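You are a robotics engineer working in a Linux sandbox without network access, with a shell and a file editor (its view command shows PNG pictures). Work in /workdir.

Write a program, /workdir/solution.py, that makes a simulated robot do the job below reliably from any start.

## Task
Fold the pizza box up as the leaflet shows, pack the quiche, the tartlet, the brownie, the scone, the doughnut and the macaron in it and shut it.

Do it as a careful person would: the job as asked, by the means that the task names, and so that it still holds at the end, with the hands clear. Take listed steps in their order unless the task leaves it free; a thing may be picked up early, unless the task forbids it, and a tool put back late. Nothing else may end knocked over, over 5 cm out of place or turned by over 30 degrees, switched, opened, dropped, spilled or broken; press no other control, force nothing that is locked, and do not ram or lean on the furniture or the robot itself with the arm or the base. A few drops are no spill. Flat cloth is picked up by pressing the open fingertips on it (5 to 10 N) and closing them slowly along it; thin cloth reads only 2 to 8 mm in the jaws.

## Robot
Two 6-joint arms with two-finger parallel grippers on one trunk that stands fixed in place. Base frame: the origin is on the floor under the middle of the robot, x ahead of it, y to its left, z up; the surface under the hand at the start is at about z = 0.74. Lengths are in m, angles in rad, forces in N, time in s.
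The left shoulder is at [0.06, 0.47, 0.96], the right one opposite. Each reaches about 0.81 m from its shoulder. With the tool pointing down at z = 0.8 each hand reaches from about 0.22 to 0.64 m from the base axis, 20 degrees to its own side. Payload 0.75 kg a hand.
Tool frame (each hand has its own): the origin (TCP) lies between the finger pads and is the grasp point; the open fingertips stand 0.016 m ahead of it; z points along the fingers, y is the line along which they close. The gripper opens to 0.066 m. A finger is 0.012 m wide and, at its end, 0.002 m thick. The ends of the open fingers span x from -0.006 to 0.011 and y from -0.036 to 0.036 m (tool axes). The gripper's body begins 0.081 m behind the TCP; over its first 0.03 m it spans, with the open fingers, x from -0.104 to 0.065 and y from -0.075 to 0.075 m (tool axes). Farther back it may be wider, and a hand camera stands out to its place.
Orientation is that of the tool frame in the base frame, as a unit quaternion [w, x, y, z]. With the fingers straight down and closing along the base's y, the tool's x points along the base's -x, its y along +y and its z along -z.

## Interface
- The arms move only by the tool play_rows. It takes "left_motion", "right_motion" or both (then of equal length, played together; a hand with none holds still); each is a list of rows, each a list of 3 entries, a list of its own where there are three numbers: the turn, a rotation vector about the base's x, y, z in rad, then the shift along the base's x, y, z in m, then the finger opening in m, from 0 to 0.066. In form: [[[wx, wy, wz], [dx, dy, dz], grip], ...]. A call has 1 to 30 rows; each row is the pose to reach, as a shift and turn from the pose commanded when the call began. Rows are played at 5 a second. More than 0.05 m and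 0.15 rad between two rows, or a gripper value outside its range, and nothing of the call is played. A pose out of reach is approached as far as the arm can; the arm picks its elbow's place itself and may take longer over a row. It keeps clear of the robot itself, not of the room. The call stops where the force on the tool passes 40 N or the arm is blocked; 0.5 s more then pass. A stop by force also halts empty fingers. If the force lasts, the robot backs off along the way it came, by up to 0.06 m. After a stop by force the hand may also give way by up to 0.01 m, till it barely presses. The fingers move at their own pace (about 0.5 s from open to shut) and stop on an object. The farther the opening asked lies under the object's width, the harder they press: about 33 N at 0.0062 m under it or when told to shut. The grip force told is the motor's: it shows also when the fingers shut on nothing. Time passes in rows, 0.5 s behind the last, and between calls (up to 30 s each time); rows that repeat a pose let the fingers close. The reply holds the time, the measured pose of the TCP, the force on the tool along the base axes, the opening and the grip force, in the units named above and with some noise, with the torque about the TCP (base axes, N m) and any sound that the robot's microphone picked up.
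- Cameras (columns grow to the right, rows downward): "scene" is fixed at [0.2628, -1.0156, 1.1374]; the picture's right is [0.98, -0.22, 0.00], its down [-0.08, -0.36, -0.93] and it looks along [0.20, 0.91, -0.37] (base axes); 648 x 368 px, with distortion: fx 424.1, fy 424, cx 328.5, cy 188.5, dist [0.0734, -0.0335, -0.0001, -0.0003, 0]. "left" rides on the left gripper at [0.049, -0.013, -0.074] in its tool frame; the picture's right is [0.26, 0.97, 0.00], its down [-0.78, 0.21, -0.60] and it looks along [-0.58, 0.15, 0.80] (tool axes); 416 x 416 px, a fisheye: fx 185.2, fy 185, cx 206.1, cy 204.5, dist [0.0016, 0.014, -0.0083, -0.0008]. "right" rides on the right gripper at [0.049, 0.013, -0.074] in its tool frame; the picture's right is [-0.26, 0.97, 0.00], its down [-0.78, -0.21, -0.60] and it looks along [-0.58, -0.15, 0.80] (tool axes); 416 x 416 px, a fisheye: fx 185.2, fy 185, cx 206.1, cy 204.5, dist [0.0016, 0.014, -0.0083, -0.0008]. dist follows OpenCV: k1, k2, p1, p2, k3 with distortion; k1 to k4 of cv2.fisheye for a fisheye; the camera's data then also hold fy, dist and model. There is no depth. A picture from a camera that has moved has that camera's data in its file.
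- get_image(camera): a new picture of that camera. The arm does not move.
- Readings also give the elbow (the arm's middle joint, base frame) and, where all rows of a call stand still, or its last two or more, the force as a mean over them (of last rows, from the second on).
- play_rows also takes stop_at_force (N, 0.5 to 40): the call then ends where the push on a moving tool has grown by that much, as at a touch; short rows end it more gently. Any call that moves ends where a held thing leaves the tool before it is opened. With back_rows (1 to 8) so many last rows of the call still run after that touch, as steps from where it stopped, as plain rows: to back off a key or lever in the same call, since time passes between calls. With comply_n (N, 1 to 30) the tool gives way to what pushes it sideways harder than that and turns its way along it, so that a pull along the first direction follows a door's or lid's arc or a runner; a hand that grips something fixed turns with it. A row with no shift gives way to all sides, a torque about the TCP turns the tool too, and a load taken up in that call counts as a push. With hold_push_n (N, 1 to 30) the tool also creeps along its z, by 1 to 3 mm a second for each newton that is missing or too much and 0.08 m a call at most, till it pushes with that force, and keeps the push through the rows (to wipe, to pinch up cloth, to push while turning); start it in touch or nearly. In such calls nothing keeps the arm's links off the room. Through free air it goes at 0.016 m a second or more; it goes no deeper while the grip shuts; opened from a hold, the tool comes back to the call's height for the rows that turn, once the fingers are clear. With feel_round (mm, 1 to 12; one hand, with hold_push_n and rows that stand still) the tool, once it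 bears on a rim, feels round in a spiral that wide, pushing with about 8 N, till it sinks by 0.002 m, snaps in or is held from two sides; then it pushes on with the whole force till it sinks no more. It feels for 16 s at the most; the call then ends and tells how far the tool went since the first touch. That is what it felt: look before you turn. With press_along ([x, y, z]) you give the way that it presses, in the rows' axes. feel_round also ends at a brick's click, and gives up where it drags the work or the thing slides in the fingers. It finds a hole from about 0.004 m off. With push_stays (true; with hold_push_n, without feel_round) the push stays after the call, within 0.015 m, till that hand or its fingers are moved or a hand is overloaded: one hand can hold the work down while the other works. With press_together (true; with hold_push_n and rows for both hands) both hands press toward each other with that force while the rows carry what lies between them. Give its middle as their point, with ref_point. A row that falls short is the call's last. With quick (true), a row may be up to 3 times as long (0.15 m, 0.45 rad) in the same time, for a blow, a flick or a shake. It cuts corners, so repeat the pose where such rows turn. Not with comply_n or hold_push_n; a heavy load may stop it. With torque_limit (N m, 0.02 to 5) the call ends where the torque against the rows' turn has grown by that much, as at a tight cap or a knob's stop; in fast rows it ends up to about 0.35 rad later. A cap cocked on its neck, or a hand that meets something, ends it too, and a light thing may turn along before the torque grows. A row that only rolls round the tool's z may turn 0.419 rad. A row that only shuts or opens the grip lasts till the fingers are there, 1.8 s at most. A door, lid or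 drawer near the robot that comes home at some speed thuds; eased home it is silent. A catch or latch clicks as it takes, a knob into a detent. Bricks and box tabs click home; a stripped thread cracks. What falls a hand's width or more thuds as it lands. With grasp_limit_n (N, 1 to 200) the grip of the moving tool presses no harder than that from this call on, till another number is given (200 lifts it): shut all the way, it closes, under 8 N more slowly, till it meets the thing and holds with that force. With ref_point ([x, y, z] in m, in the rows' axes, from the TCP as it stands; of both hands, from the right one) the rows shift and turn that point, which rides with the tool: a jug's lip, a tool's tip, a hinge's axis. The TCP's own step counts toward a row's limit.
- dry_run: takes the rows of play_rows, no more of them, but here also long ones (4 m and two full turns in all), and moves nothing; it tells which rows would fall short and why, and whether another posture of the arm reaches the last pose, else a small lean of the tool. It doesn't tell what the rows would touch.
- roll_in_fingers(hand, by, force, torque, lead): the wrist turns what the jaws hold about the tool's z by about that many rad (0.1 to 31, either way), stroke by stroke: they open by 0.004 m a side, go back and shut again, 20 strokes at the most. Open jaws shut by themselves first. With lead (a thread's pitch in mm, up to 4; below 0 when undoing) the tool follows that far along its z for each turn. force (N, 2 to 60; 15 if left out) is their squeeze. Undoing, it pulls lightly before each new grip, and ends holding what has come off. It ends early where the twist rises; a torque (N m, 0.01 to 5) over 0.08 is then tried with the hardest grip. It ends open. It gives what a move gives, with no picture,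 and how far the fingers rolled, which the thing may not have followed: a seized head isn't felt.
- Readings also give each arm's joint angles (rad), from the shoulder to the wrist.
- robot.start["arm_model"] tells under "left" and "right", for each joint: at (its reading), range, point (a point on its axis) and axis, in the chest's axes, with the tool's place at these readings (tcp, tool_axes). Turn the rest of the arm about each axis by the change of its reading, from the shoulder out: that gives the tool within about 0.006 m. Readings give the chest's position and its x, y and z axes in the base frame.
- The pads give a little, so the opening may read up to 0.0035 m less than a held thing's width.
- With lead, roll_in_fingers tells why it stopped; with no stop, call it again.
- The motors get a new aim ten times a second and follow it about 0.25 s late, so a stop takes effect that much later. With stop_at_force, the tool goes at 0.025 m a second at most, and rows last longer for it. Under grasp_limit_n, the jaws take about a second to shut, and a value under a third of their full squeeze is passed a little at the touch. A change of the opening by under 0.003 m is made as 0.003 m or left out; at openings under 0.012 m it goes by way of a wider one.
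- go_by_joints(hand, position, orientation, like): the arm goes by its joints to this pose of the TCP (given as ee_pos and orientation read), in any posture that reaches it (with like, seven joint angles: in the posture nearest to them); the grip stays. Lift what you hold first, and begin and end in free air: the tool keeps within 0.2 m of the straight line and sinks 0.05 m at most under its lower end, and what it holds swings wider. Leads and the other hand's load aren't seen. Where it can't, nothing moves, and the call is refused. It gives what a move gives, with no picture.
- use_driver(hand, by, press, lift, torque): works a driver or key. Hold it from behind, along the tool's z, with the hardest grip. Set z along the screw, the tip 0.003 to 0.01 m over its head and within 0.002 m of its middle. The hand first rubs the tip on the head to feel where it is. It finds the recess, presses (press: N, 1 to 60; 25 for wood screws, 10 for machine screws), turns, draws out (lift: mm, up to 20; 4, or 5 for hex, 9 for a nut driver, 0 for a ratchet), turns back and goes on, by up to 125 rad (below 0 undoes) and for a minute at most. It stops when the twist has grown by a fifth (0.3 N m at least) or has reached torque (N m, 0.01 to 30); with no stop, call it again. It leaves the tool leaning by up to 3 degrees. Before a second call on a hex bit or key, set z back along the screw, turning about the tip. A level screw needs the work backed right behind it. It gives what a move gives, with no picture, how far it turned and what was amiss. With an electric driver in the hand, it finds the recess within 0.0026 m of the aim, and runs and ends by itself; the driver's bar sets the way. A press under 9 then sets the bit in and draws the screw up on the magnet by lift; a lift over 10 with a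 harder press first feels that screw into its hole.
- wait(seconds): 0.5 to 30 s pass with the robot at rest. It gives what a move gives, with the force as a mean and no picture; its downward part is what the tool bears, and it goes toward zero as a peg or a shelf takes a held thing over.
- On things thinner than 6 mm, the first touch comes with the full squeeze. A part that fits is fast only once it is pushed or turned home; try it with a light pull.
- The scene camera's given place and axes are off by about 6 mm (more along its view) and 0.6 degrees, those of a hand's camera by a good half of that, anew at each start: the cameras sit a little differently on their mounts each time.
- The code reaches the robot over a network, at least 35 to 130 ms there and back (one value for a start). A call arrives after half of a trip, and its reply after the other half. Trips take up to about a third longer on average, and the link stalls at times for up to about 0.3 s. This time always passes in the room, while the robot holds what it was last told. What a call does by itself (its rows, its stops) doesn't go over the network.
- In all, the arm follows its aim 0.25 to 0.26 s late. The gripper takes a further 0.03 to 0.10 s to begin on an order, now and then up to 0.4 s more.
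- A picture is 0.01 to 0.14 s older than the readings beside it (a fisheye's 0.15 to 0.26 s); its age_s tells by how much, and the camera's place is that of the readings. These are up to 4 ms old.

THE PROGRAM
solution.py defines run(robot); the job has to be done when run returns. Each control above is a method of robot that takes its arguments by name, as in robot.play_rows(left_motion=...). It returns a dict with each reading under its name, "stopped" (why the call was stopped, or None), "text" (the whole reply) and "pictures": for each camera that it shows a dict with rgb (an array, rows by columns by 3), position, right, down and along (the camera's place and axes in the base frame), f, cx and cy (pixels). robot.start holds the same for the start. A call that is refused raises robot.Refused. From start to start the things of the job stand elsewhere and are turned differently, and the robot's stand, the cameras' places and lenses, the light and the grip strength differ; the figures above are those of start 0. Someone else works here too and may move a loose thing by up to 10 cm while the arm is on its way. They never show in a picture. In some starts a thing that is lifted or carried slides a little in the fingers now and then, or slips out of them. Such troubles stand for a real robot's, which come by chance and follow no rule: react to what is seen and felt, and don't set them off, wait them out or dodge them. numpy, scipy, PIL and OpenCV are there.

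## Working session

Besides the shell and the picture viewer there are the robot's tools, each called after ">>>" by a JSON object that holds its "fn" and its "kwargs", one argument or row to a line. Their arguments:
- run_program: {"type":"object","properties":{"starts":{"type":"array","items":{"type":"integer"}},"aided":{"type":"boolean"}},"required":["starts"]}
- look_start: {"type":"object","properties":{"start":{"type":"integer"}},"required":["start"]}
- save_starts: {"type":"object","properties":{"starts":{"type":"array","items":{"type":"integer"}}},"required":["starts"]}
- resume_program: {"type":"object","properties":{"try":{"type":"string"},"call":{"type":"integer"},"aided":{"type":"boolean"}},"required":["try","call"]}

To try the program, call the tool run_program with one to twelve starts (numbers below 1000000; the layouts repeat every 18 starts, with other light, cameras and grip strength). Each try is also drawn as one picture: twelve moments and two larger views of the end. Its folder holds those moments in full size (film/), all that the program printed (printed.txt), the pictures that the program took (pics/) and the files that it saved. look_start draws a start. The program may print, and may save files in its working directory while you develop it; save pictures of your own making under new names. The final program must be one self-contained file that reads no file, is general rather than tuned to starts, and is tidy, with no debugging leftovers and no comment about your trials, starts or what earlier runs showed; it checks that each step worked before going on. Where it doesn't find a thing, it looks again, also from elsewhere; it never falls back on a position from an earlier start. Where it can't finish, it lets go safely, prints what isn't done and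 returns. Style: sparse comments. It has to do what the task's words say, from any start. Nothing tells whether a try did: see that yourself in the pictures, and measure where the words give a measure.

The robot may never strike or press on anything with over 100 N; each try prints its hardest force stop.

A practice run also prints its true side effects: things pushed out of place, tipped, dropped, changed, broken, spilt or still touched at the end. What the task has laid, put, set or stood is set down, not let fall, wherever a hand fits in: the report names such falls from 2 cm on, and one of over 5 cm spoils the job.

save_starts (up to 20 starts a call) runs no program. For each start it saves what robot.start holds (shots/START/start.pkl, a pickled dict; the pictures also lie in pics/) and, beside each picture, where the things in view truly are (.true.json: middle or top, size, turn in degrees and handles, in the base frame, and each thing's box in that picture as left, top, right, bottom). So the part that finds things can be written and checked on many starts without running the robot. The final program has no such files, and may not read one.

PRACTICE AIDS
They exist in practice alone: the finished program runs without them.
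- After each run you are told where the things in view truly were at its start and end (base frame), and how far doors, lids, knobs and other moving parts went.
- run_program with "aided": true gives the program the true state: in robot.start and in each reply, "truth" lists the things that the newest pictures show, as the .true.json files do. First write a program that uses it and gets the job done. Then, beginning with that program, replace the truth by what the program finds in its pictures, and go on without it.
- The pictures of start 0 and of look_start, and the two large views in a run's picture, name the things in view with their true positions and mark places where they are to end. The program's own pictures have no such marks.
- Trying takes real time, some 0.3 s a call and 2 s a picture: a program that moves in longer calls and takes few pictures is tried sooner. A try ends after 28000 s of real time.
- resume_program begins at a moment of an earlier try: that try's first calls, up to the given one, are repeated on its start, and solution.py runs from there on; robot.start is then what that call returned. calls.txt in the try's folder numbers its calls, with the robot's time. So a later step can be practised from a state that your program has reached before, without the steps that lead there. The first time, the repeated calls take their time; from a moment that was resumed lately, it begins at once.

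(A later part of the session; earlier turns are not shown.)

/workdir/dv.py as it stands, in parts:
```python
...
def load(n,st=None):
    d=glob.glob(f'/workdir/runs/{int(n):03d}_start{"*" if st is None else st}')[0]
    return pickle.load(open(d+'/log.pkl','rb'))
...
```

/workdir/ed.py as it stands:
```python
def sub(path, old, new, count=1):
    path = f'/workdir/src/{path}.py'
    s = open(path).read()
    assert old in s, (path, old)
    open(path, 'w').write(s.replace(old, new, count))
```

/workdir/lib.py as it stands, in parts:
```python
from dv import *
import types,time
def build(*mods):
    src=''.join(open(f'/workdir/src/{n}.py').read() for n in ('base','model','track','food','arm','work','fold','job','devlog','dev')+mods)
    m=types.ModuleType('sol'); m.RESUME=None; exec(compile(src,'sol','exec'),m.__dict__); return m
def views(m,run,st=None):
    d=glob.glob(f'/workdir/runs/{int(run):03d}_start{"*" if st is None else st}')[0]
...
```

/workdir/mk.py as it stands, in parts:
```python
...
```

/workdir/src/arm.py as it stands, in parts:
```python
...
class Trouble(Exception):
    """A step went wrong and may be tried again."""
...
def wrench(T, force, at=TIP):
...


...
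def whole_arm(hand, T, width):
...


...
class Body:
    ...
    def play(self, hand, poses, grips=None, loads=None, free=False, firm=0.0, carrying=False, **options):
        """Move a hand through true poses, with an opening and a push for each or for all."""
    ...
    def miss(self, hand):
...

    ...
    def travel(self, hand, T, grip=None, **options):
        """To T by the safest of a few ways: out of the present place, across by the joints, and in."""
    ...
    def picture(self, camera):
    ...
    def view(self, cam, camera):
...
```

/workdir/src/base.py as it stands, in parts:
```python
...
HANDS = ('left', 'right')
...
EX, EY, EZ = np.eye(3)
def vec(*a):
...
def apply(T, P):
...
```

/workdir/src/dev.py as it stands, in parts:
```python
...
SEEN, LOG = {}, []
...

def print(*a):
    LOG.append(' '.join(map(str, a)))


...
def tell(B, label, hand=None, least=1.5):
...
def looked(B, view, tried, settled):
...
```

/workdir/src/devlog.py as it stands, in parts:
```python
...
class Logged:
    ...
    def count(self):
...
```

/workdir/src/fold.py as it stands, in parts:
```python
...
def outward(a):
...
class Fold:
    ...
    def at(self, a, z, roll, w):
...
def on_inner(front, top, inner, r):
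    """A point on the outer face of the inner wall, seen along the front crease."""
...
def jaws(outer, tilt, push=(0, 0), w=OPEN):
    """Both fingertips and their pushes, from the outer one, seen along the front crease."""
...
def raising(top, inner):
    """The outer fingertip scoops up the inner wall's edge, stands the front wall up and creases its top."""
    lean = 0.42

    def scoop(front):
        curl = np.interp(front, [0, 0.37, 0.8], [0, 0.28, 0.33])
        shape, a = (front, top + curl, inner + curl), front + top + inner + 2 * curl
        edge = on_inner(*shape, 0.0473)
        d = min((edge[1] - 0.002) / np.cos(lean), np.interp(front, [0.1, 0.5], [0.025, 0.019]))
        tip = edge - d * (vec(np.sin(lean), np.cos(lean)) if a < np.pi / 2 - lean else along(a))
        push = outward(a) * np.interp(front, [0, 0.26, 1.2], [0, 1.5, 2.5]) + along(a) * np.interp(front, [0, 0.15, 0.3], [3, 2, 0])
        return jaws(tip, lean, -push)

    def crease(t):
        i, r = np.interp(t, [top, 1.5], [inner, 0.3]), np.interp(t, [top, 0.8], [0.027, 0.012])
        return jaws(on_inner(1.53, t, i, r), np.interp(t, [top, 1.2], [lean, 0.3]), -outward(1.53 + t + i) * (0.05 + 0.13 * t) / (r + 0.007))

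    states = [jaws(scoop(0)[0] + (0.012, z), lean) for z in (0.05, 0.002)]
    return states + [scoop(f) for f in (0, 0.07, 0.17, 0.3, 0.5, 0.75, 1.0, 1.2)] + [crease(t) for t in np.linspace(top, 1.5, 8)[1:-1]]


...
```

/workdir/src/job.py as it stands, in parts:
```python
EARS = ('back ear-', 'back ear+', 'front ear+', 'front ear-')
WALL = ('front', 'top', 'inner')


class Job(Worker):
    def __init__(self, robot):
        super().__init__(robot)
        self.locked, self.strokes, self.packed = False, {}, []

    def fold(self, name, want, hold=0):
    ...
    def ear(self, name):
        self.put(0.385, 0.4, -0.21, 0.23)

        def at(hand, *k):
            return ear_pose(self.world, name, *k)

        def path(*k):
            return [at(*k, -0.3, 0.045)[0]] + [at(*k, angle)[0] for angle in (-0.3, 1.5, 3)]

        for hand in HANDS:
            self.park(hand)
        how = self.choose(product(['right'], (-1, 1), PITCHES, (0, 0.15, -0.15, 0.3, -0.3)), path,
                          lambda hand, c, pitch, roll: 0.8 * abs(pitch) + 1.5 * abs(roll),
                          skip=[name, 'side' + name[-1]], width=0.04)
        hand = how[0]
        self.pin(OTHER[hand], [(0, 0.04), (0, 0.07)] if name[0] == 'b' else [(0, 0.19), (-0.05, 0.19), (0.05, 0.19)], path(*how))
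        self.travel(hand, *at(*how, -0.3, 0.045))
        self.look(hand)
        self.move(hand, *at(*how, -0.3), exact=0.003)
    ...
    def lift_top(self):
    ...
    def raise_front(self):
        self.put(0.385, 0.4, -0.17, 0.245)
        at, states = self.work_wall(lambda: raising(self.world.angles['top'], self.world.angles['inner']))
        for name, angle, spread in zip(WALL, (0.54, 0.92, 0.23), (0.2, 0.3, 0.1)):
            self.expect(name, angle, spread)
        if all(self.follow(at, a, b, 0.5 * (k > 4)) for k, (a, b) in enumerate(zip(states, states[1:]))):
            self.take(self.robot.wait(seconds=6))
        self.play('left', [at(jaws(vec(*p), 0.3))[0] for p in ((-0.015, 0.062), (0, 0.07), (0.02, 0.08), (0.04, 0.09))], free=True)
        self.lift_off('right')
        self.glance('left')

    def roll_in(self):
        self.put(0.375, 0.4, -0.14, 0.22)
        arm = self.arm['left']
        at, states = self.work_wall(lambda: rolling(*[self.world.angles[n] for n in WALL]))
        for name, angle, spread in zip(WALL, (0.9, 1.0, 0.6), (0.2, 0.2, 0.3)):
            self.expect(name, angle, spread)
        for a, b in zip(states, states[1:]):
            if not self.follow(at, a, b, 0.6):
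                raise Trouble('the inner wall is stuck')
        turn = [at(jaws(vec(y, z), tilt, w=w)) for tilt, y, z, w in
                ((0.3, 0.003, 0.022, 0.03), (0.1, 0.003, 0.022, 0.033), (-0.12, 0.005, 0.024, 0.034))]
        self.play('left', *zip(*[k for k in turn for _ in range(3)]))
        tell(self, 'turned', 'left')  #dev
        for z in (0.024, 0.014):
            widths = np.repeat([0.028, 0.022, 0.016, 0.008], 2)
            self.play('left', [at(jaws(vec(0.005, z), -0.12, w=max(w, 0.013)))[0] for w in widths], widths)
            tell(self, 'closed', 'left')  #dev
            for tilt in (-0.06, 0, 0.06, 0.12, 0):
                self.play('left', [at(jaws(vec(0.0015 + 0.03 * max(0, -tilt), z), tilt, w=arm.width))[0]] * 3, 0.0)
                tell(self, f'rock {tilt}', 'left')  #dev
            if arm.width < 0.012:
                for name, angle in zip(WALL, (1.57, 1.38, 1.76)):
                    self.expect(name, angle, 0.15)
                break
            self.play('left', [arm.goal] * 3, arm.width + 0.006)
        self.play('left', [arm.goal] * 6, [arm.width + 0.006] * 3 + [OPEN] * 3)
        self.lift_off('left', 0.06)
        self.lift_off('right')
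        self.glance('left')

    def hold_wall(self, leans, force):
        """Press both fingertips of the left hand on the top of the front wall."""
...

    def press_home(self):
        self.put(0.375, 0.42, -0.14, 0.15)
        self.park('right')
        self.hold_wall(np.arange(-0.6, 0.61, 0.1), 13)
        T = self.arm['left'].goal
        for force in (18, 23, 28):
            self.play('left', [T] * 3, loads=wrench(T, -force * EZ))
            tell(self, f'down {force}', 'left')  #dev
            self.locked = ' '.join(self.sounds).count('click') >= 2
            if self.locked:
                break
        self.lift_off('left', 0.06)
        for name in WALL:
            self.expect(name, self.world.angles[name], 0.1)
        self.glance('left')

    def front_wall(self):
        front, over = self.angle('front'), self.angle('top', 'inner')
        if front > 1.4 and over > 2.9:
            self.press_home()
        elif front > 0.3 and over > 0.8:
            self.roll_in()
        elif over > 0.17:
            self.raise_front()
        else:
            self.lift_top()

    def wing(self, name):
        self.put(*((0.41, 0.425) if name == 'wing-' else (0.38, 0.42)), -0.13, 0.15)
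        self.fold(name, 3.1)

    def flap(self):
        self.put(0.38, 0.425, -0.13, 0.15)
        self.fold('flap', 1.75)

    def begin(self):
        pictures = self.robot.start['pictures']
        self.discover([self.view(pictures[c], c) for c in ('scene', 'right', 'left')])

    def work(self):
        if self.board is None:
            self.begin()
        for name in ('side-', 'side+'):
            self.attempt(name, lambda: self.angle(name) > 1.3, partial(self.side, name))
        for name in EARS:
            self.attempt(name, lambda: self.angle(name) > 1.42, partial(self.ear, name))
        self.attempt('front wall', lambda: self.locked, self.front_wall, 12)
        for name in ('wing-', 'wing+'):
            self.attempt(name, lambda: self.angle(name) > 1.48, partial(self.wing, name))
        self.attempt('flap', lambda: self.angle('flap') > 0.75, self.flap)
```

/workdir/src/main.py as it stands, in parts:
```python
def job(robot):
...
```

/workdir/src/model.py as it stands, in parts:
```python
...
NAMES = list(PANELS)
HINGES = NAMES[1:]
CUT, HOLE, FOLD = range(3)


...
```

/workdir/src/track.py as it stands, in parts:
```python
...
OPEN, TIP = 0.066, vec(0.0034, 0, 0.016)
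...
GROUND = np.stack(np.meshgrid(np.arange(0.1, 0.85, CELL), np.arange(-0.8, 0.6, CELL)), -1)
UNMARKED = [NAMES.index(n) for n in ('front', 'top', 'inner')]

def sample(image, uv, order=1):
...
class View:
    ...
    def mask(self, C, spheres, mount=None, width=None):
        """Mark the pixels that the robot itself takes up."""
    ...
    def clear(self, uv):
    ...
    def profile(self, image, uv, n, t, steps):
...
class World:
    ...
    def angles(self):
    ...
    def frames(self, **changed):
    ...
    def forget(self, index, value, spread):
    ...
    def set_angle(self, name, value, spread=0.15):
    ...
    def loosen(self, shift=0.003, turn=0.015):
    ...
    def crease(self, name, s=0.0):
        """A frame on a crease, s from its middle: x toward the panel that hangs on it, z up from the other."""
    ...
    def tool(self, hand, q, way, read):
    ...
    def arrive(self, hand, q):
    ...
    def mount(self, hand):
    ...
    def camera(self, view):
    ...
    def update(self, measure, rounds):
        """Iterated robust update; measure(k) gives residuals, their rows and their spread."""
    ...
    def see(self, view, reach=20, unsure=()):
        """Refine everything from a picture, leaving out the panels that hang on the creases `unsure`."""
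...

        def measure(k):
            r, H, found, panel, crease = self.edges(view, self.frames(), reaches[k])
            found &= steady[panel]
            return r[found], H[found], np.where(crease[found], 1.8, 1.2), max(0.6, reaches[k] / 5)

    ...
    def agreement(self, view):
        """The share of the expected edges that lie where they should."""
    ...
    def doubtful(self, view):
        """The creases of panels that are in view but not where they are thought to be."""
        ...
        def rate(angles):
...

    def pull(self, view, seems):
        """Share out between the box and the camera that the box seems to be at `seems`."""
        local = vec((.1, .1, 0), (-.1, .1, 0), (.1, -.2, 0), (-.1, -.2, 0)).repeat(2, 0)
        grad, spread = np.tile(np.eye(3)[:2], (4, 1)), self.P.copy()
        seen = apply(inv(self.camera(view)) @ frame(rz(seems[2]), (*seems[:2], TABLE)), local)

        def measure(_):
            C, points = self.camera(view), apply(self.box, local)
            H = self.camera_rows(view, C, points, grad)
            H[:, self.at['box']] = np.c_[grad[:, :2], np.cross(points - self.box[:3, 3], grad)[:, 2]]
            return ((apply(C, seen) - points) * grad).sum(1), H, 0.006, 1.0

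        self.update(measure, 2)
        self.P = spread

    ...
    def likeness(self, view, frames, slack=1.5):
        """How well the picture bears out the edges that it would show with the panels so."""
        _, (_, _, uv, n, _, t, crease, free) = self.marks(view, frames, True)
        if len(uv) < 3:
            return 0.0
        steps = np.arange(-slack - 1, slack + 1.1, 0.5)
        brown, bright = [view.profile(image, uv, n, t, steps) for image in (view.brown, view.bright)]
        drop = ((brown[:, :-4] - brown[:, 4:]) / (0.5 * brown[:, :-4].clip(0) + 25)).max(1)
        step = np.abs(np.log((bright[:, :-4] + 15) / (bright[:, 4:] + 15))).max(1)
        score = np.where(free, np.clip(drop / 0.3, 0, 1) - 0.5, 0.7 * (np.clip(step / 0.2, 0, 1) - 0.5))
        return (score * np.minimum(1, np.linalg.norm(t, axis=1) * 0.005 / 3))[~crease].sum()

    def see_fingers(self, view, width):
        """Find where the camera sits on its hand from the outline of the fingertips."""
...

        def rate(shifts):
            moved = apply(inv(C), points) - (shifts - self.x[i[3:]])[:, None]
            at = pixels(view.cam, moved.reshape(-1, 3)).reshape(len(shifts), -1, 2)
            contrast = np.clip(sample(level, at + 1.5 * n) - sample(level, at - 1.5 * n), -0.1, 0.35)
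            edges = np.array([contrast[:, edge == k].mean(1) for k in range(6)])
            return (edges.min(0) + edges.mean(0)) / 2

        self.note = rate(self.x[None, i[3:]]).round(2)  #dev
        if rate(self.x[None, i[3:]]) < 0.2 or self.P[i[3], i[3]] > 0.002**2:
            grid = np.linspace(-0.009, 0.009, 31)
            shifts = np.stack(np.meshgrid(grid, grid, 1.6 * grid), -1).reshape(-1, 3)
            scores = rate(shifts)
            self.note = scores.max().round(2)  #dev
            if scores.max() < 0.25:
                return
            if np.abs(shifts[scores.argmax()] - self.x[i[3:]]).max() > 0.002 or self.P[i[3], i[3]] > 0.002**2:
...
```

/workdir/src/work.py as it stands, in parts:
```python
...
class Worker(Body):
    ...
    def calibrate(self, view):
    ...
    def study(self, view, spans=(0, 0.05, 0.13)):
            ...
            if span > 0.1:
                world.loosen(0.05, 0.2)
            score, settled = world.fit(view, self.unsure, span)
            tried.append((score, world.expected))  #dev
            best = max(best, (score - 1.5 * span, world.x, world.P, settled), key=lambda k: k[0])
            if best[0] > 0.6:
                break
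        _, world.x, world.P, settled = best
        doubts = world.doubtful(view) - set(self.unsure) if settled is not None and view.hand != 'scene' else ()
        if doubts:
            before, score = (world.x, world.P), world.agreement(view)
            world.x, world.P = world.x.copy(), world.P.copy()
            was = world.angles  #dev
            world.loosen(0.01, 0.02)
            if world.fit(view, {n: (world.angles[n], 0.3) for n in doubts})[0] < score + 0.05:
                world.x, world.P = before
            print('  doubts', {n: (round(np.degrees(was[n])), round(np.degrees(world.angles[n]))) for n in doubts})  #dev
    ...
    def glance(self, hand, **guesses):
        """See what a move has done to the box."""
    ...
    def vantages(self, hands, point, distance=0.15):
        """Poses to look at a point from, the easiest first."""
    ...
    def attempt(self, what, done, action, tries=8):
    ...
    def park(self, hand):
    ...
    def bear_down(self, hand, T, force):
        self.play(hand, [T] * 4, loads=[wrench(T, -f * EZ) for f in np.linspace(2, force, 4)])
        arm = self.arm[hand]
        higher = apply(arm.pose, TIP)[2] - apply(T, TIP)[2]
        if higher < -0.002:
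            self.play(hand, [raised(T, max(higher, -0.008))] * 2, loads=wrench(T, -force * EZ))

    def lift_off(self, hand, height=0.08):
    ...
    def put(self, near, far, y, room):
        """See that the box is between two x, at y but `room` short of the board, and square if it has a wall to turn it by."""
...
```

View /workdir/v/a.png

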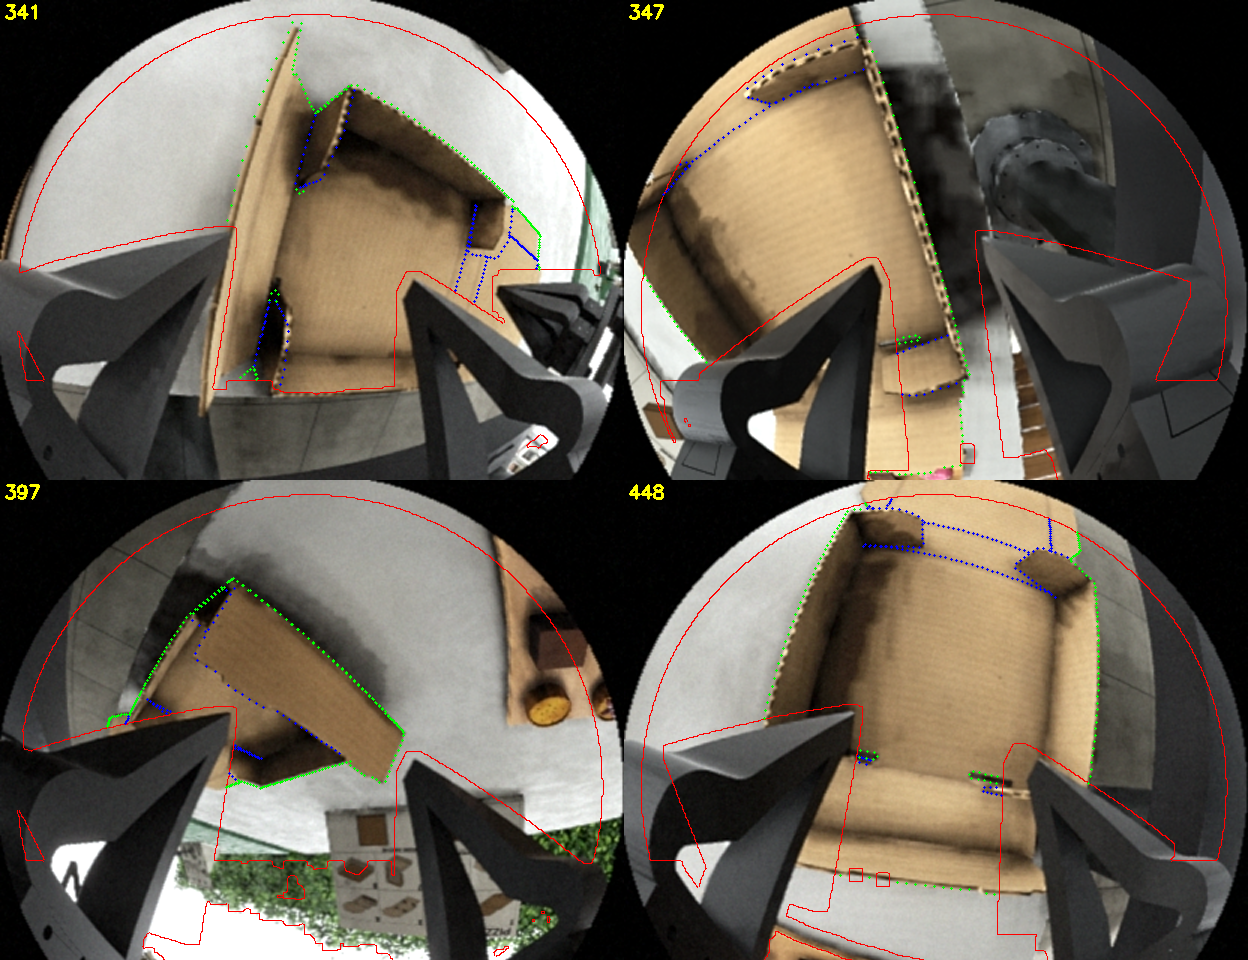

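```bash
cd /workdir && cat > t18.py <<'EOF'
from lib import *
m=build()
WALL=m.WALL
run=sys.argv[1]; calls=set(map(int,sys.argv[2:]))
run,_,st=run.partition('/')
truth={}; mounts={}
for n,W,v,T,a,s in views(m,run,st or None):
    truth.update(T)
    if n not in calls: continue
    b=s['truth']['pizza box']; W.arrive(v.hand,v.q)
    if v.hand=='left': W.forget(W.at['leftmount'][3:],(-.004,-.002,.0055),.001)
    W.see_fingers(v,a['arm'][v.hand]['width'])
    v.mask(W.camera(v),np.vstack([m.whole_arm(h,W.tool(h,k['q'],k['way'],k['read']),k['width']) for h,k in a['arm'].items() if h!=s['cam']]),W.mount(v.hand),a['arm'][v.hand]['width'])
    for k,x in truth.items():
        if k not in WALL: W.set_angle(k,x,.03)
    W.loosen(.01,.04)
    t=time.time(); x,P=W.x.copy(),W.P.copy(); res=[]
    for f in (0,.35,.7,1.05,1.5):
      for o in (0,.4,.8,1.3,1.9,2.5,3.14):
        W.x,W.P=x.copy(),P.copy()
        top=min(.6*o,1.4)
        for k,val,sp in zip(WALL,(f,top,o-top),(.15,.12,.12)): W.set_angle(k,val,sp)
        W.see(v,25)
        A=W.angles; res.append((W.likeness(v,W.frames()),A['front'],A['top']+A['inner']))
    res.sort(reverse=True); b=res[0]
    sec=next(r for r in res if abs(r[1]-b[1])>.2 or abs(r[2]-b[2])>.35)
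    print(n,v.hand[0],'true',np.round(np.degrees([truth['front'],truth['top']+truth['inner']])),'est',np.round(np.degrees(b[1:])),'2nd',np.round(np.degrees(sec[1:])),'%.0f lead %.1f'%(b[0],b[0]-sec[0]),'%.1fs'%(time.time()-t))
EOF
python3 t18.py 058 268 288 307 312 341 347 352 363 392 397 400 410 433 438 448 451 456 461 471
```

```text
268 r true [-0. 16.] est [-2. 24.] 2nd [ -2. 184.] 109 lead 35.1 2.9s
288 l true [ 0. 16.] est [-5. 24.] 2nd [ -8. 180.] 85 lead 42.9 2.4s
307 l true [ 0. 20.] est [-8. 39.] 2nd [ 6. 40.] 65 lead 17.5 2.5s
312 l true [ 0. 20.] est [-5. 34.] 2nd [39. 23.] 89 lead 55.3 2.3s
341 l true [52. 21.] est [ 39. 184.] 2nd [49. 29.] 90 lead 29.6 2.4s
347 r true [52. 21.] est [74. 35.] 2nd [85.  1.] 87 lead 1.6 2.0s
352 r true [52. 21.] est [71. 15.] 2nd [57. 21.] 61 lead 0.6 2.0s
363 l true [52. 21.] est [58. 12.] 2nd [ 51. 173.] 85 lead 6.1 2.6s
392 l true [53. 61.] est [ 52. 186.] 2nd [-34. 140.] 93 lead 24.2 1.9s
397 l true [53. 61.] est [52. 65.] 2nd [59. 96.] 93 lead 12.2 2.5s
400 l true [53. 61.] est [47. 74.] 2nd [79. 11.] 87 lead 3.7 3.1s
410 l true [53. 61.] est [59. 70.] 2nd [ 57. 179.] 40 lead 0.5 2.0s
433 l true [15. 89.] est [  5. 101.] 2nd [79.  6.] 63 lead 29.2 2.0s
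438 l true [15. 89.] est [ -1. 112.] 2nd [ 11. 168.] 90 lead 2.0 2.4s
448 l true [13. 69.] est [ 3. 81.] 2nd [17. 70.] 80 lead 0.5 2.3s
451 l true [13. 69.] est [ 16. 186.] 2nd [14. 98.] 127 lead 8.7 2.5s
456 r true [13. 69.] est [15. 68.] 2nd [16.  2.] 79 lead 2.3 2.0s
461 l true [13. 69.] est [ 3. 80.] 2nd [48. 30.] 74 lead 1.9 2.6s
471 l true [13. 69.] est [ 2. 79.] 2nd [-14.  -9.] 82 lead 0.1 2.8s
```

```bash
cd /workdir && python3 - <<'EOF'
from ed import sub
s=open('src/track.py').read()
i=s.index("        self.note = rate("); j=s.index("        def measure(k):\n            C = self.mount(view.hand)")
s=s[:i]+'''        score, first = rate(self.x[None, i[3:]])[0], self.P[i[3], i[3]] > 0.002**2
        self.note = score.round(2)  #dev
        if first or score < 0.26:
            grid = np.linspace(-0.009, 0.009, 31)
            shifts = np.stack(np.meshgrid(grid, grid, 1.6 * grid), -1).reshape(-1, 3)
            scores = rate(shifts)
            self.note = score.round(2), scores.max().round(2)  #dev
            if scores.max() > (0.25 if first else max(0.22, score + 0.1)):
                self.forget(i[3:], shifts[scores.argmax()], 0.0019)
            elif first or score < 0.15:
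                return

'''+s[j:]
open('src/track.py','w').write(s)
sub('track', """        return (score * np.minimum(1, np.linalg.norm(t, axis=1) * 0.005 / 3))[~crease].sum()
""", """        spacing, apart = np.linalg.norm(t, axis=1) * 0.005, uv - uv[:, None]
        across, by = [np.abs((apart * way[:, None]).sum(2)) for way in (n, n[:, ::-1] * (1, -1))]
        sharing = ((across < 3) & (by < np.maximum(spacing, 3)[:, None] / 2)).sum(1)
        return (score / sharing)[~crease].sum()
""")
EOF
sed -i 's/for o in (0,.4,.8,1.3,1.9,2.5,3.14):/for o in (0,.4,.8,1.3,1.9)+((2.6,3.14) if f>1.4 else ()):/' t18.py
sed -i 's/A=W.angles; res.append((W.likeness(v,W.frames())/A=W.angles; res.append((W.likeness(v,W.frames())-50*(min(A[k] for k in WALL)<-.15 or A["front"]<1.3 and A["top"]+A["inner"]>2.3)/' t18.py
python3 t18.py 058 268 288 307 312 341 347 352 363 392 397 400 410 433 438 448 451 456 461 471; python3 t19.py 058 288 307 363 392 410 433 438 448 461
```

```text
268 r true [-0. 16.] est [-2. 24.] 2nd [ 93. 180.] 94 lead 56.4 3.0s
288 l true [ 0. 16.] est [-5. 24.] 2nd [22. -3.] 76 lead 45.7 2.9s
307 l true [ 0. 20.] est [-8. 39.] 2nd [ 6. 40.] 60 lead 13.8 2.4s
312 l true [ 0. 20.] est [-5. 34.] 2nd [105.  74.] 84 lead 48.8 2.2s
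341 l true [52. 21.] est [42. 44.] 2nd [55. 20.] 55 lead 1.6 2.9s
347 r true [52. 21.] est [82. 12.] 2nd [74. 35.] 65 lead 0.4 1.7s
352 r true [52. 21.] est [71. 15.] 2nd [52. 39.] 60 lead 0.7 1.7s
363 l true [52. 21.] est [58. 12.] 2nd [ 81. 180.] 87 lead 27.7 2.4s
392 l true [53. 61.] est [53. 60.] 2nd [74. 17.] 59 lead 19.3 1.8s
397 l true [53. 61.] est [52. 65.] 2nd [61. 44.] 79 lead 6.8 2.5s
400 l true [53. 61.] est [47. 74.] 2nd [66. 50.] 61 lead 3.6 2.9s
410 l true [53. 61.] est [72. 50.] 2nd [59. 70.] 22 lead 2.6 1.8s
433 l true [15. 89.] est [ -0. 107.] 2nd [79.  6.] 56 lead 27.2 2.1s
438 l true [15. 89.] est [ -1. 112.] 2nd [27. 78.] 74 lead 0.5 2.1s
448 l true [13. 69.] est [ 3. 81.] 2nd [17. 70.] 76 lead 0.3 2.3s
451 l true [13. 69.] est [ 9. 76.] 2nd [28. 45.] 105 lead 14.0 2.6s
456 r true [13. 69.] est [16. 68.] 2nd [16.  2.] 77 lead 2.5 1.8s
461 l true [13. 69.] est [ 3. 80.] 2nd [48. 30.] 70 lead 1.9 2.6s
471 l true [13. 69.] est [ 2. 79.] 2nd [16. 69.] 79 lead 0.9 2.3s
288 (np.float32(-0.02), np.float32(0.21)) 0.9243243243243243 76.88546686949032
307 (np.float32(0.1), np.float32(0.33)) 0.6982248520710059 45.242332682044555
363 (np.float32(-0.0), np.float32(0.16)) 0.9117647058823529 75.00208865829876
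392 (np.float32(0.02), np.float32(0.13)) 0.8333333333333334 59.65247039287573
410 (np.float32(0.07), np.float32(0.13)) 0.7128712871287128 43.16033022457823
433 (np.float32(0.07), np.float32(0.2)) 0.8732394366197183 66.30612548490365
438 (np.float32(0.04), np.float32(0.17)) 0.9262295081967213 67.76911859897275
448 (np.float32(0.02), np.float32(0.19)) 0.9290780141843972 76.46501712010553
461 (np.float32(0.02), np.float32(0.2)) 0.9349593495934959 68.06176425181329
```

```bash
cd /workdir && python3 - <<'EOF'
from ed import sub
sub('track', "np.log(view.bright + 20)\n", "np.dstack([np.log(view.bright + 20), 3 * view.chroma])\n")
sub('track', "contrast = np.clip(sample(level, at + 1.5 * n) - sample(level, at - 1.5 * n), -0.1, 0.35)", "contrast = (sample(level, at + 1.5 * n) - sample(level, at - 1.5 * n)).max(2).clip(-0.1, 0.35)")
EOF
python3 t17.py 3 0 1 2 4 5 6 7 8 9 10 11 12 13 14 15 16 17 | sed 's/np.float32//g; s/None//g' | cut -d r -f1; python3 t19.py 058 288 307 363 392 410 433 438 448 461 | sed 's/np.float32//g' | cut -c1-24
```

```text
3 l  [-3.9 -1.7  5.3] ((0.09), (0.35)) 
0 l  [ 3.4 -0.8 -1.8] ((0.05), (0.35)) 
1 l  [ 0.  -1.6 -7.5] ((0.07), (0.35)) 
2 l  [1.6 0.9 6.4] ((0.08), (0.35)) 
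4 l  [-0.1 -4.8  2.3] ((0.08), (0.35)) 
5 l  [-4.   2.8 -2.8] ((0.09), (0.35)) 
6 l  [-0.1  1.  -2.9] ((0.32), (0.34)) 
7 l  [-1.8  2.1  0.1] ((0.17), (0.35)) 
8 l  [-0.6  1.2  5.2] ((0.08), (0.35)) 
9 l  [ 2.1  3.  -0.6] ((0.07), (0.35)) 
10 l  [1.3 3.6 0. ] ((0.08), (0.35)) 
11 l  [ 0.8  1.7 -0.3] ((0.19), (0.3)) 
12 l  [-0.3  0.3  5.4] ((0.06), (0.35)) 
13 l  [-2.8  0.4  2.1] ((0.1), (0.35)) 
14 l  [-1.6 -4.5  6.3] ((0.07), (0.35)) 
15 l  [ 2.7  3.5 -5.1] ((0.08), (0.35)) 
16 l  [-0.1 -0.2 -2.9] ((0.26), (0.35)) 
17 l  [-1.9  0.4 -0.4] ((0.15), (0.35)) 
288 ((0.08), (0.26)) 0.8
307 ((0.11), (0.35)) 0.7
363 ((0.07), (0.32)) 0.9
392 ((0.11), (0.34)) 0.8
410 ((0.11), (0.21)) 0.7
433 ((0.11), (0.34)) 0.7
438 ((0.16), (0.25)) 0.9
448 ((0.12), (0.27)) 0.9
461 ((0.13), (0.27)) 0.9
```

```bash
cd /workdir && python3 - <<'EOF'
from ed import sub
sub('track', "        i, level = self.at[view.hand + 'mount'], np.dstack([np.log(view.bright + 20), 3 * view.chroma])\n", "        i, image = self.at[view.hand + 'mount'], view.bright + 1.5 * view.brown.clip(0)\n        level = np.log(image + 20)\n")
sub('track', ").max(2).clip(-0.1, 0.35)", ").clip(-0.1, 0.35)")
sub('track', "v = view.profile(view.bright, uv, n, t * 0.5, steps)", "v = view.profile(image, uv, n, t * 0.5, steps)")
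EOF
python3 t17.py 1 13 7 8 11 3 0 2 4 5 6 9 10 12 14 15 16 17 | sed 's/np.float32//g; s/None//g; s/((0.[0-9]*), //g; s/((-0.[0-9]*), //g' | tr -s ' '
```

```text
1 l [-0. -1.7 -7.3] (0.35)) r [ 3.7 0.3 -1.9] (0.35))
13 l [-2.7 0.6 1.7] (0.35)) r [ 2.8 3.1 -2.3] (0.35))
7 l [-1.6 2.4 -0.7] (0.33)) r [-1.7 -1.8 -1.6] (0.35))
8 l [-0.3 1.6 4.1] (0.34)) r [ 0.9 -1.2 -2.7] (0.35))
11 l [ 0.9 1.8 -0.5] (0.27)) r [-3.1 -0.6 -4.1] (0.35))
3 l [-3.9 -1.9 5.6] (0.26)) r [0.7 0.4 1.4] (0.35))
0 l [ 3.4 -0.8 -1.7] (0.35)) r [-2.9 2. 3.1] (0.35))
2 l [1.6 1. 6.3] (0.35)) r [-1.4 -1.4 -0.8] (0.35))
4 l [-0.1 -4.8 2.4] (0.35)) r [-1.2 0.3 5. ] (0.35))
5 l [-3.9 3. -3.1] (0.33)) r [ 0.9 1.4 -2.5] (0.35))
6 l [-0.1 0.9 -2.6] (0.34)) r [-0.2 0.7 -2.8] (0.35))
9 l [ 2.1 3.1 -0.7] (0.35)) r [2.4 0.4 2.9] (0.35))
10 l [ 1.3 3.6 -0. ] (0.35)) r [ 0.4 -0.7 -0.8] (0.35))
12 l [-0.4 0.4 5.4] (0.34)) r [-2.6 0.2 1.9] (0.35))
14 l [-1.7 -4.4 6.2] (0.35)) r [0.2 1.1 6.1] (0.34))
15 l [ 2.7 3.6 -5.3] (0.35)) r [-1. -1.5 -2.6] (0.35))
16 l [-0.1 -0.3 -2.8] (0.35)) r [ 2.6 1. -8.8] (0.35))
17 l [-1.8 0.5 -0.5] (0.35)) r [5. 1.3 0.7] (0.35))
```

```bash
cd /workdir && grep -h -i "click" runs/*/printed.txt | cut -c1-220 | head -8; python3 - <<'EOF'
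import pickle,glob
for f in sorted(glob.glob('runs/0[34]*/log.pkl')):
    for name,kw,r,_ in pickle.load(open(f,'rb')):
        for k,v in r.items():
            if 'sound' in k or 'hear' in k: print(f[5:8],k,v)
EOF
grep -A22 "^roll" runs/03[3-6]_start15/printed.txt | cut -d/ -f2- | cut -c1-175 | tail -48
```

```text
271 down 18: l off(-0.3,-0.3,0.9) w66.0 g0 F(2,-2,14) <heard: click, click> ['click, click']
035 heard click, click
033_start15/printed.txt:roll [ 0.92 -1.   -0.4   0.  ]
033_start15/printed.txt-253 behind: l off(-0.7,0.2,-1.2) w56.9 g0 F(-1,2,2)
033_start15/printed.txt-254 step 0 w50: front=32 top=54 l off(0.8,0.9,0.4) w49.9 g0 F(-1,2,1)
033_start15/printed.txt-255 step 1 w50: front=44 top=62 inner=13 l off(0.2,1.3,-0.4) w49.8 g0 F(-2,3,1)
033_start15/printed.txt-256 step 2 w49: front=55 top=71 inner=15 l off(0.4,0.9,-0.6) w49.8 g0 F(-2,4,2)
033_start15/printed.txt-257 step 3 w48: front=71 top=74 inner=17 l off(2.3,3.5,-0.6) w47.3 g2 F(-2,6,3)
033_start15/printed.txt-stopped: None row 3 (row 3: joint 4 at its end (1 is at the shoulder); short by 0.005 m and 0.07 rad)
033_start15/printed.txt-258 step 4 w46: fe+=96 fe-=93 front=74 l off(0.0,0.0,0.0) w47.4 g1 F(0,3,4)
033_start15/printed.txt-259 step 5 w45: s+=83 fe+=109 fe-=106 front=84 top=73 inner=18 l off(2.3,-3.9,4.3) w45.2 g2 F(0,4,4)
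033_start15/printed.txt-260 step 6 w43: s+=85 fe+=114 fe-=110 front=87 l off(2.6,-5.3,8.1) w44.7 g0 F(1,2,7)
033_start15/printed.txt-261 step 7 w41: s+=90 fe+=119 fe-=115 front=90 top=77 inner=20 l off(2.5,-6.4,9.4) w42.8 g2 F(3,2,7)
033_start15/printed.txt-262 step 8 w39: s+=92 fe+=120 fe-=116 front=91 top=76 inner=23 l off(1.7,-8.0,15.0) w40.9 g5 F(-2,7,16)
033_start15/printed.txt-263 step 9 w35: fe+=120 top=74 inner=26 l off(1.4,-9.0,21.8) w40.5 g11 F(-6,12,25)
033_start15/printed.txt-264 squeeze: fe+=119 top=72 inner=29 l off(1.5,-9.0,21.7) w40.1 g22 F(-7,11,23)
033_start15/printed.txt-265 upright: fe+=118 fe-=115 top=74 inner=26 l off(0.7,-11.6,28.0) w26.2 g23 F(-4,8,14)
033_start15/printed.txt-266 ease: s+=91 fe+=116 fe-=111 top=76 inner=22 l off(0.9,-15.4,29.2) w32.9 g1 F(-5,8,20)
033_start15/printed.txt-267 open: s+=92 fe+=115 fe-=113 top=75 inner=26 l off(3.0,-12.0,24.7) w64.7 g0 F(-3,6,16)
033_start15/printed.txt-269 off: s+=80 fe+=93 fe-=91 front=52 top=53 inner=13 l off(-0.6,-8.0,5.8) w65.9 g0 F(-0,0,-1)
```

```bash
cd /workdir && for r in 034 035; do cat runs/${r}_start15/printed.txt | cut -c1-150 | tail -30; done | tail -48
```

```text
A[-21.9, 34.4] B[-0.1, 32.3]
246 turn 0.3 A[-28.9, 23.0] B[-0.6, 14.5]: s+=90 fe+=90 fe-=90 be+=90 be-=90 front=88 top=96 inner=49 box(383,-170,741,-3,t0) l off(-15.1,-4.3,-10.3) 
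247 turn 0.1 A[-32.9, 21.7] B[0.0, 18.6]: s-=90 inner=46 l off(-11.0,-3.3,-6.2) w33.1 g1 F(-1,4,6)
248 turn -0.12 A[-29.9, 14.5] B[3.1, 17.9]: top=97 inner=55 l off(-10.8,-1.2,-8.5) w33.2 g1 F(0,2,3)
250 close 0.028 A[-30.2, 29.9] B[-3.1, 33.0]: top=96 inner=58 back=5 box(385,-169,751,-3,t5) l off(-13.0,-7.4,6.4) w27.3 g3 F(-4,8,-0)
251 close 0.022 A[-24.6, 23.9] B[-1.2, 26.6]: top=96 inner=64 back=3 box(386,-169,747,-4,t3) l off(-10.7,-6.7,-0.2) w23.5 g7 F(2,-7,0)
252 close 0.016 A[-21.5, 27.3] B[-2.1, 29.4]: s+=89 top=85 inner=79 back=4 l off(-10.3,-8.5,2.6) w19.5 g19 F(2,-6,-0)
253 close 0.008 A[-19.6, 27.3] B[-0.6, 29.4]: top=84 inner=81 l off(-10.3,-8.3,2.4) w19.1 g18 F(3,-7,0)
254 roll -0.06 A[-19.0, 26.7] B[-5.4, 27.4]: s+=88 front=89 top=73 inner=99 back=3 box(385,-173,747,-4,t3) l off(-9.9,-5.8,0.9) w13.6 g21 F(2,-6,-0)
255 roll 0 A[-14.9, 22.7] B[-5.1, 22.8]: front=90 top=70 inner=108 back=2 box(383,-172,745,-5,t2) l off(-12.2,-4.7,-4.0) w9.8 g22 F(2,-6,-0)
256 roll 0.06 A[-12.5, 18.7] B[-3.9, 18.3]: top=71 inner=110 back=-0 box(381,-171,744,-4,t0) l off(-15.3,-4.9,-8.6) w8.6 g23 F(2,-7,-0)
257 roll 0.12 A[-11.6, 17.3] B[-2.5, 16.3]: top=70 inner=110 back=-1 l off(-17.3,-4.6,-10.5) w9.1 g23 F(2,-7,0)
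258 roll 0 A[-9.9, 26.2] B[-1.4, 26.3]: top=77 inner=104 back=2 box(382,-170,746,-4,t2) l off(-10.2,-2.6,-0.5) w8.5 g23 F(-2,5,0)
259 ease: top=77 inner=102 back=-0 box(384,-173,742,-5,t0) l off(4.7,-4.1,9.3) w14.5 g0 F(-1,2,-0)
260 open: l off(3.0,-2.6,6.8) w66.0 g0 F(1,-4,-1)
262 off: l off(3.6,-5.5,14.9) w66.0 g0 F(-1,1,-2)
-1 -0.6
267 near: fe+=90 fe-=90 be+=90 be-=89 front=90 top=77 inner=102 box(384,-173,742,-5,t0) l off(-0.5,-0.9,-0.0) w66.0 g0 F(-1,1,1)
268 down 3: top=78 inner=101 l off(-0.2,-0.9,1.5) w66.0 g0 F(-0,0,3)
269 down 8: top=79 inner=100 back=-1 l off(-0.3,-0.2,1.2) w66.0 g0 F(0,-0,6)
270 down 13: top=80 inner=99 l off(-0.3,-0.1,1.0) w66.0 g0 F(1,-2,8)
271 down 18: l off(-0.3,-0.3,0.9) w66.0 g0 F(2,-2,14) <heard: click, click> ['click, click']
272 down 23: l off(-0.3,-0.1,0.8) w66.0 g0 F(3,-4,18)
273 down 28: l off(-0.3,0.1,0.8) w66.0 g0 F(3,-4,23)
275 off: s+=89 s-=89 back=-0 l off(-1.0,-1.0,-3.0) w66.0 g0 F(0,1,-2)
```

```bash
cd /workdir && python3 - <<'EOF'
from ed import sub
sub('track', """    def pull(self, view, seems):""", """    def fit_wall(self, views):
        \"\"\"Fit the front wall from every shape in which it can rest; tells how well.\"\"\"
        x, P, fits = self.x, self.P, []
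        for front, over in [*product((0, .35, .7, 1.05, 1.5), (0, .4, .8, 1.3, 1.9)), (1.5, 2.6), (1.57, 3.14)]:
            self.x, self.P, top = x.copy(), P.copy(), min(0.6 * over, 1.4)
            for name, angle in zip(WALL, (front, top, over - top)):
                self.set_angle(name, angle, 0.13)
            for view in views:
                self.see(view, 25)
            front, top, inner = [self.angles[n] for n in WALL]
            if min(front, top, inner) > -0.2 and (front > 1.3 or top + inner < 2.3):
                fits.append((sum(self.likeness(v, self.frames()) for v in views), self.x, self.P))
        _, self.x, self.P = max(fits, key=lambda k: k[0], default=(0, x, P))
        self.leads = {'wall': [(round(k[0]), *np.degrees(k[1][self.at['angles'][:3]]).round()) for k in sorted(fits, key=lambda k: -k[0])]}  #dev
        return min(self.agreement(v) for v in views)

    def pull(self, view, seems):""")
sub('track', "UNMARKED = [NAMES.index(n) for n in ('front', 'top', 'inner')]", "UNMARKED = [NAMES.index(n) for n in WALL]")
sub('model', "HINGES = NAMES[1:]\n", "HINGES = NAMES[1:]\nWALL = ('front', 'top', 'inner')\n")
sub('job', "WALL = ('front', 'top', 'inner')\n", "")
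sub('work', "world.doubtful(view) - set(self.unsure) if", "world.doubtful(view) - {*self.unsure, *WALL} if")
sub('work', """        if higher < -0.002:
""", """        if abs(higher) > 0.003: print(f'  touch {higher * 1e3:.0f}')  #dev
        if higher < -0.002:
""")
sub('fold', """        i, r = np.interp(t, [top, 1.5], [inner, 0.3]), np.interp(t, [top, 0.8], [0.027, 0.012])
        return jaws(on_inner(1.53, t, i, r), np.interp(t, [top, 1.2], [lean, 0.3]), -outward(1.53 + t + i) * (0.05 + 0.13 * t) / (r + 0.007))
""", """        i = max(inner + 0.2, 0.6 * t)
        return jaws(on_inner(1.55, t, i, 0.028), np.interp(t, [top, 1.2], [lean, 0.3]), -outward(1.55 + t + i) * (3 + 2 * t))
""")
sub('fold', "[crease(t) for t in np.linspace(top, 1.5, 8)[1:-1]]", "[crease(t) for t in np.linspace(top + 0.25, max(1.25, top + 0.5), 6)]")
sub('job', """        self.play('left', [at(jaws(vec(*p), 0.3))[0] for p in ((-0.015, 0.062), (0, 0.07), (0.02, 0.08), (0.04, 0.09))], free=True)
        self.lift_off('right')
        self.glance('left')
""", """        away = (-0.028, 0.058), (-0.02, 0.07), (-0.005, 0.078), (0.012, 0.082), (0.03, 0.085), (0.05, 0.09)
        self.play('left', [at(jaws(vec(*p), 0.3))[0] for p in away], free=True)
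        self.lift_off('right')
""")
sub('job', "zip(WALL, (0.54, 0.92, 0.23), (0.2, 0.3, 0.1))", "zip(WALL, (0.9, 0.7, 0.35), (0.3, 0.3, 0.1))")
sub('job', """            if arm.width < 0.012:
""", """            if arm.width < 0.012:
                tell(self, 'shut', 'left')  #dev
""")
s=open('src/job.py').read()
a=s.index("            if arm.width < 0.012:"); b=s.index("            self.play('left', [arm.goal] * 3, arm.width + 0.006)")
s=s[:a]+"            if arm.width < 0.012:\n                break\n"+s[b:]
s=s.replace("""        self.lift_off('right')
        self.glance('left')
""","""        self.lift_off('right')
""")
a=s.index("    def press_home"); b=s.index("    def wing(")
s=s[:a]+'''    def press_home(self):
        self.put(0.375, 0.42, -0.14, 0.15)
        self.park('right')
        self.hold_wall(np.arange(-0.6, 0.61, 0.1), 13)
        T = self.arm['left'].goal
        for force in (18, 23, 28):
            if self.clicks() < 2 and self.miss('left') < 0.01:
                self.play('left', [T] * 3, loads=wrench(T, -force * EZ))
                tell(self, f'down {force}', 'left')  #dev
        self.lift_off('left', 0.06)

    def clicks(self):
        return ' '.join(self.sounds).count('click')

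    def read_wall(self):
        """See the front wall from behind and from before."""
        views = []
        for hand, v in (('right', -0.02), ('left', 0.13)):
            self.clear(hand)
        for hand, v in (('right', -0.02), ('left', 0.13)):
            self.travel(hand, self.vantages([hand], apply(self.world.box, (0, v, 0.03)), 0.13)[0][1], OPEN)
            views.append(self.calibrate(self.picture(hand)))
        self.world.loosen(0.01, 0.04)
        score = self.world.fit_wall(views)
        print('  wall', *[k for i, k in enumerate(self.world.leads['wall']) if i == 0 or np.abs(np.subtract(k, self.world.leads['wall'][0])[1:]).max() > 15][:2])  #dev
        looked(self, views[1], [(score, self.world.expected)], ())  #dev
        if score < 0.5:
            raise Trouble('the front wall is not made out')
        self.unsure = {}

    def wall_locked(self):
        self.read_wall()
        if self.angle('front') < 1.4 or self.angle('top', 'inner') < 2.8:
            self.sounds = []
        return self.clicks() >= 2

    def front_wall(self):
        front, over = self.angle('front'), self.angle('top', 'inner')
        if front > 1.4 and over > 2.8:
            self.press_home()
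        elif front > 0.4 and over > 0.6:
            self.roll_in()
        elif over + 2 * front > 0.17:
            self.raise_front()
        else:
            self.lift_top()

'''+s[b:]
s=s.replace("self.attempt('front wall', lambda: self.locked, self.front_wall, 12)","self.attempt('front wall', self.wall_locked, self.front_wall, 12)")
s=s.replace("        self.locked, self.strokes, self.packed = False, {}, []\n","        self.packed = []\n")
s=s.replace("        for hand, v in (('right', -0.02), ('left', 0.13)):\n            self.clear(hand)","        for hand in HANDS:\n            self.clear(hand)")
open('src/job.py','w').write(s)
sub('dev', "def print(*a):\n    LOG.append(' '.join(map(str, a)))", "def print(*a):\n    LOG.append(re.sub(r'np.float\\d+\\(([^)]*)\\)', r'\\1', ' '.join(map(str, a))))")
EOF
./mk.py main -r 057 265
```

```text
/workdir/runs/057_start3
```

>>> {"fn": "resume_program", "kwargs": {
  "try": "057_start3",
  "call": 265,
  "aided": true
}}

```text
start 3: the program ran to its end; ended at 1151 s after 493 calls; force stops 1, the hardest at 40 N; side effects: none; picture: runs/059_start3/film.png
truly, at the start (base frame, m): pizza box middle [0.416, -0.166, 0.741], turned 151.0 degrees; quiche middle [0.541, 0.125, 0.759], turned 76.0 degrees; pizza box inside top [0.415, -0.168, 0.743], turned 151.0 degrees; tartlet middle [0.561, 0.205, 0.759], turned 76.0 degrees; brownie middle [0.461, 0.145, 0.76], turned 76.0 degrees; scone middle [0.481, 0.225, 0.763], turned 76.0 degrees; doughnut middle [0.382, 0.165, 0.761], turned 76.0 degrees; macaron middle [0.402, 0.245, 0.761], turned 76.0 degrees; pizza box right side middle [0.309, -0.107, 0.741], turned to 0.0 degrees (shut 90.0, open 0.0); pizza box right front ear middle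 [0.371, 0.004, 0.741], turned to 0.0 degrees (shut 90.0, open 0.0); pizza box right back ear middle [0.248, -0.218, 0.741], turned to 0.0 degrees (shut 90.0, open 0.0); pizza box front wall middle [0.477, -0.055, 0.741], turned to -0.0 degrees (shut 90.0, open 0.0); pizza box wall top middle [0.49, -0.03, 0.741], turned to -0.0 degrees (shut 90.0, open 0.0); pastry board middle [0.471, 0.185, 0.745], turned 76.0 degrees; pizza box inner wall middle [0.504, -0.006, 0.741], turned to 0.0 degrees (shut 90.0, open 0.0); pizza box back wall middle [0.354, -0.277, 0.741], turned to -0.0 degrees (shut 90.0, open 0.0)
truly, at the end (base frame, m): pizza box middle [0.398, -0.154, 0.741], turned 178.0 degrees; quiche middle [0.541, 0.125, 0.759], turned 76.0 degrees; pizza box inside top [0.398, -0.156, 0.743], turned 178.0 degrees; tartlet middle [0.561, 0.205, 0.759], turned 76.0 degrees; brownie middle [0.461, 0.145, 0.76], turned 76.0 degrees; scone middle [0.481, 0.225, 0.763], turned 76.0 degrees; doughnut middle [0.382, 0.165, 0.761], turned 76.0 degrees; macaron middle [0.402, 0.245, 0.761], turned 76.0 degrees; pizza box wall top middle [0.403, -0.024, 0.786], turned to 31.7 degrees (shut 90.0, open 0.0); pizza box inner wall middle [0.402, -0.046, 0.798], turned to 72.8 degrees (shut 90.0, open 0.0); pizza box right side middle [0.297, -0.15, 0.766], turned to 80.2 degrees (shut 90.0, open 0.0); pizza box right back ear middle [0.32, -0.251, 0.771], turned to 87.0 degrees (shut 90.0, open 0.0); pizza box right front ear middle [0.33, -0.052, 0.771], turned to 88.4 degrees (shut 90.0, open 0.0); pizza box front wall middle [0.402, -0.038, 0.762], turned to 54.8 degrees (shut 90.0, open 0.0); pizza box left front ear middle [0.471, -0.058, 0.769], turned to 87.6 degrees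 (shut 90.0, open 0.0); pizza box back wall middle [0.392, -0.281, 0.742], turned to 0.0 degrees (shut 90.0, open 0.0)
truly, parts that move: pizza box right side turns from 90 (shut) to 0 (open) degrees: 0 at the start, 0 to 89.9 on the way, 80.2 at the end; pizza box right front ear turns from 90 (shut) to 0 (open) degrees: 0 at the start, 0 to 131.1 on the way, 88.4 at the end; pizza box right back ear turns from 90 (shut) to 0 (open) degrees: 0 at the start, 0 to 87.8 on the way, 87 at the end; pizza box front wall turns from 90 (shut) to 0 (open) degrees: -0 at the start, -0.2 to 95.2 on the way, 54.8 at the end; pizza box wall top turns from 90 (shut) to 0 (open) degrees: -0 at the start, -0 to 58.8 on the way, 31.7 at the end; pizza box inner wall turns from 90 (shut) to 0 (open) degrees: 0 at the start, 0 to 123.5 on the way, 72.8 at the end; pizza box back wall turns from 90 (shut) to 0 (open) degrees: -0 at the start, -0.9 to 1.4 on the way, 0 at the end; pizza box left front ear turns from 90 (shut) to 0 (open) degrees: 88.2 at the start, 87.6 to 105.4 on the way, 87.6 at the end
758 calls, cpu 140
  wall (150, 56.0, 58.0, 47.0) (128, 55.0, 24.0, 19.0)
front wall: the inner wall is stuck
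  wall (188, 53.0, 51.0, 52.0) (183, 50.0, 69.0, 33.0)
Traceback (most recent call last):
  File "solution.py", line 1837, in run
    job(robot)
    ~~~^^^^^^^
  File "solution.py", line 1848, in job
    B.work()
    ~~~~~~^^
  File "solution.py", line 1711, in work
    self.attempt('front wall', self.wall_locked, self.front_wall, 12)
    ~~~~~~~~~~~~^^^^^^^^^^^^^^^^^^^^^^^^^^^^^^^^^^^^^^^^^^^^^^^^^^^^^
  File "solution.py", line 1195, in attempt
    raise Failed(what)
<run_path>.Failed: front wall
```

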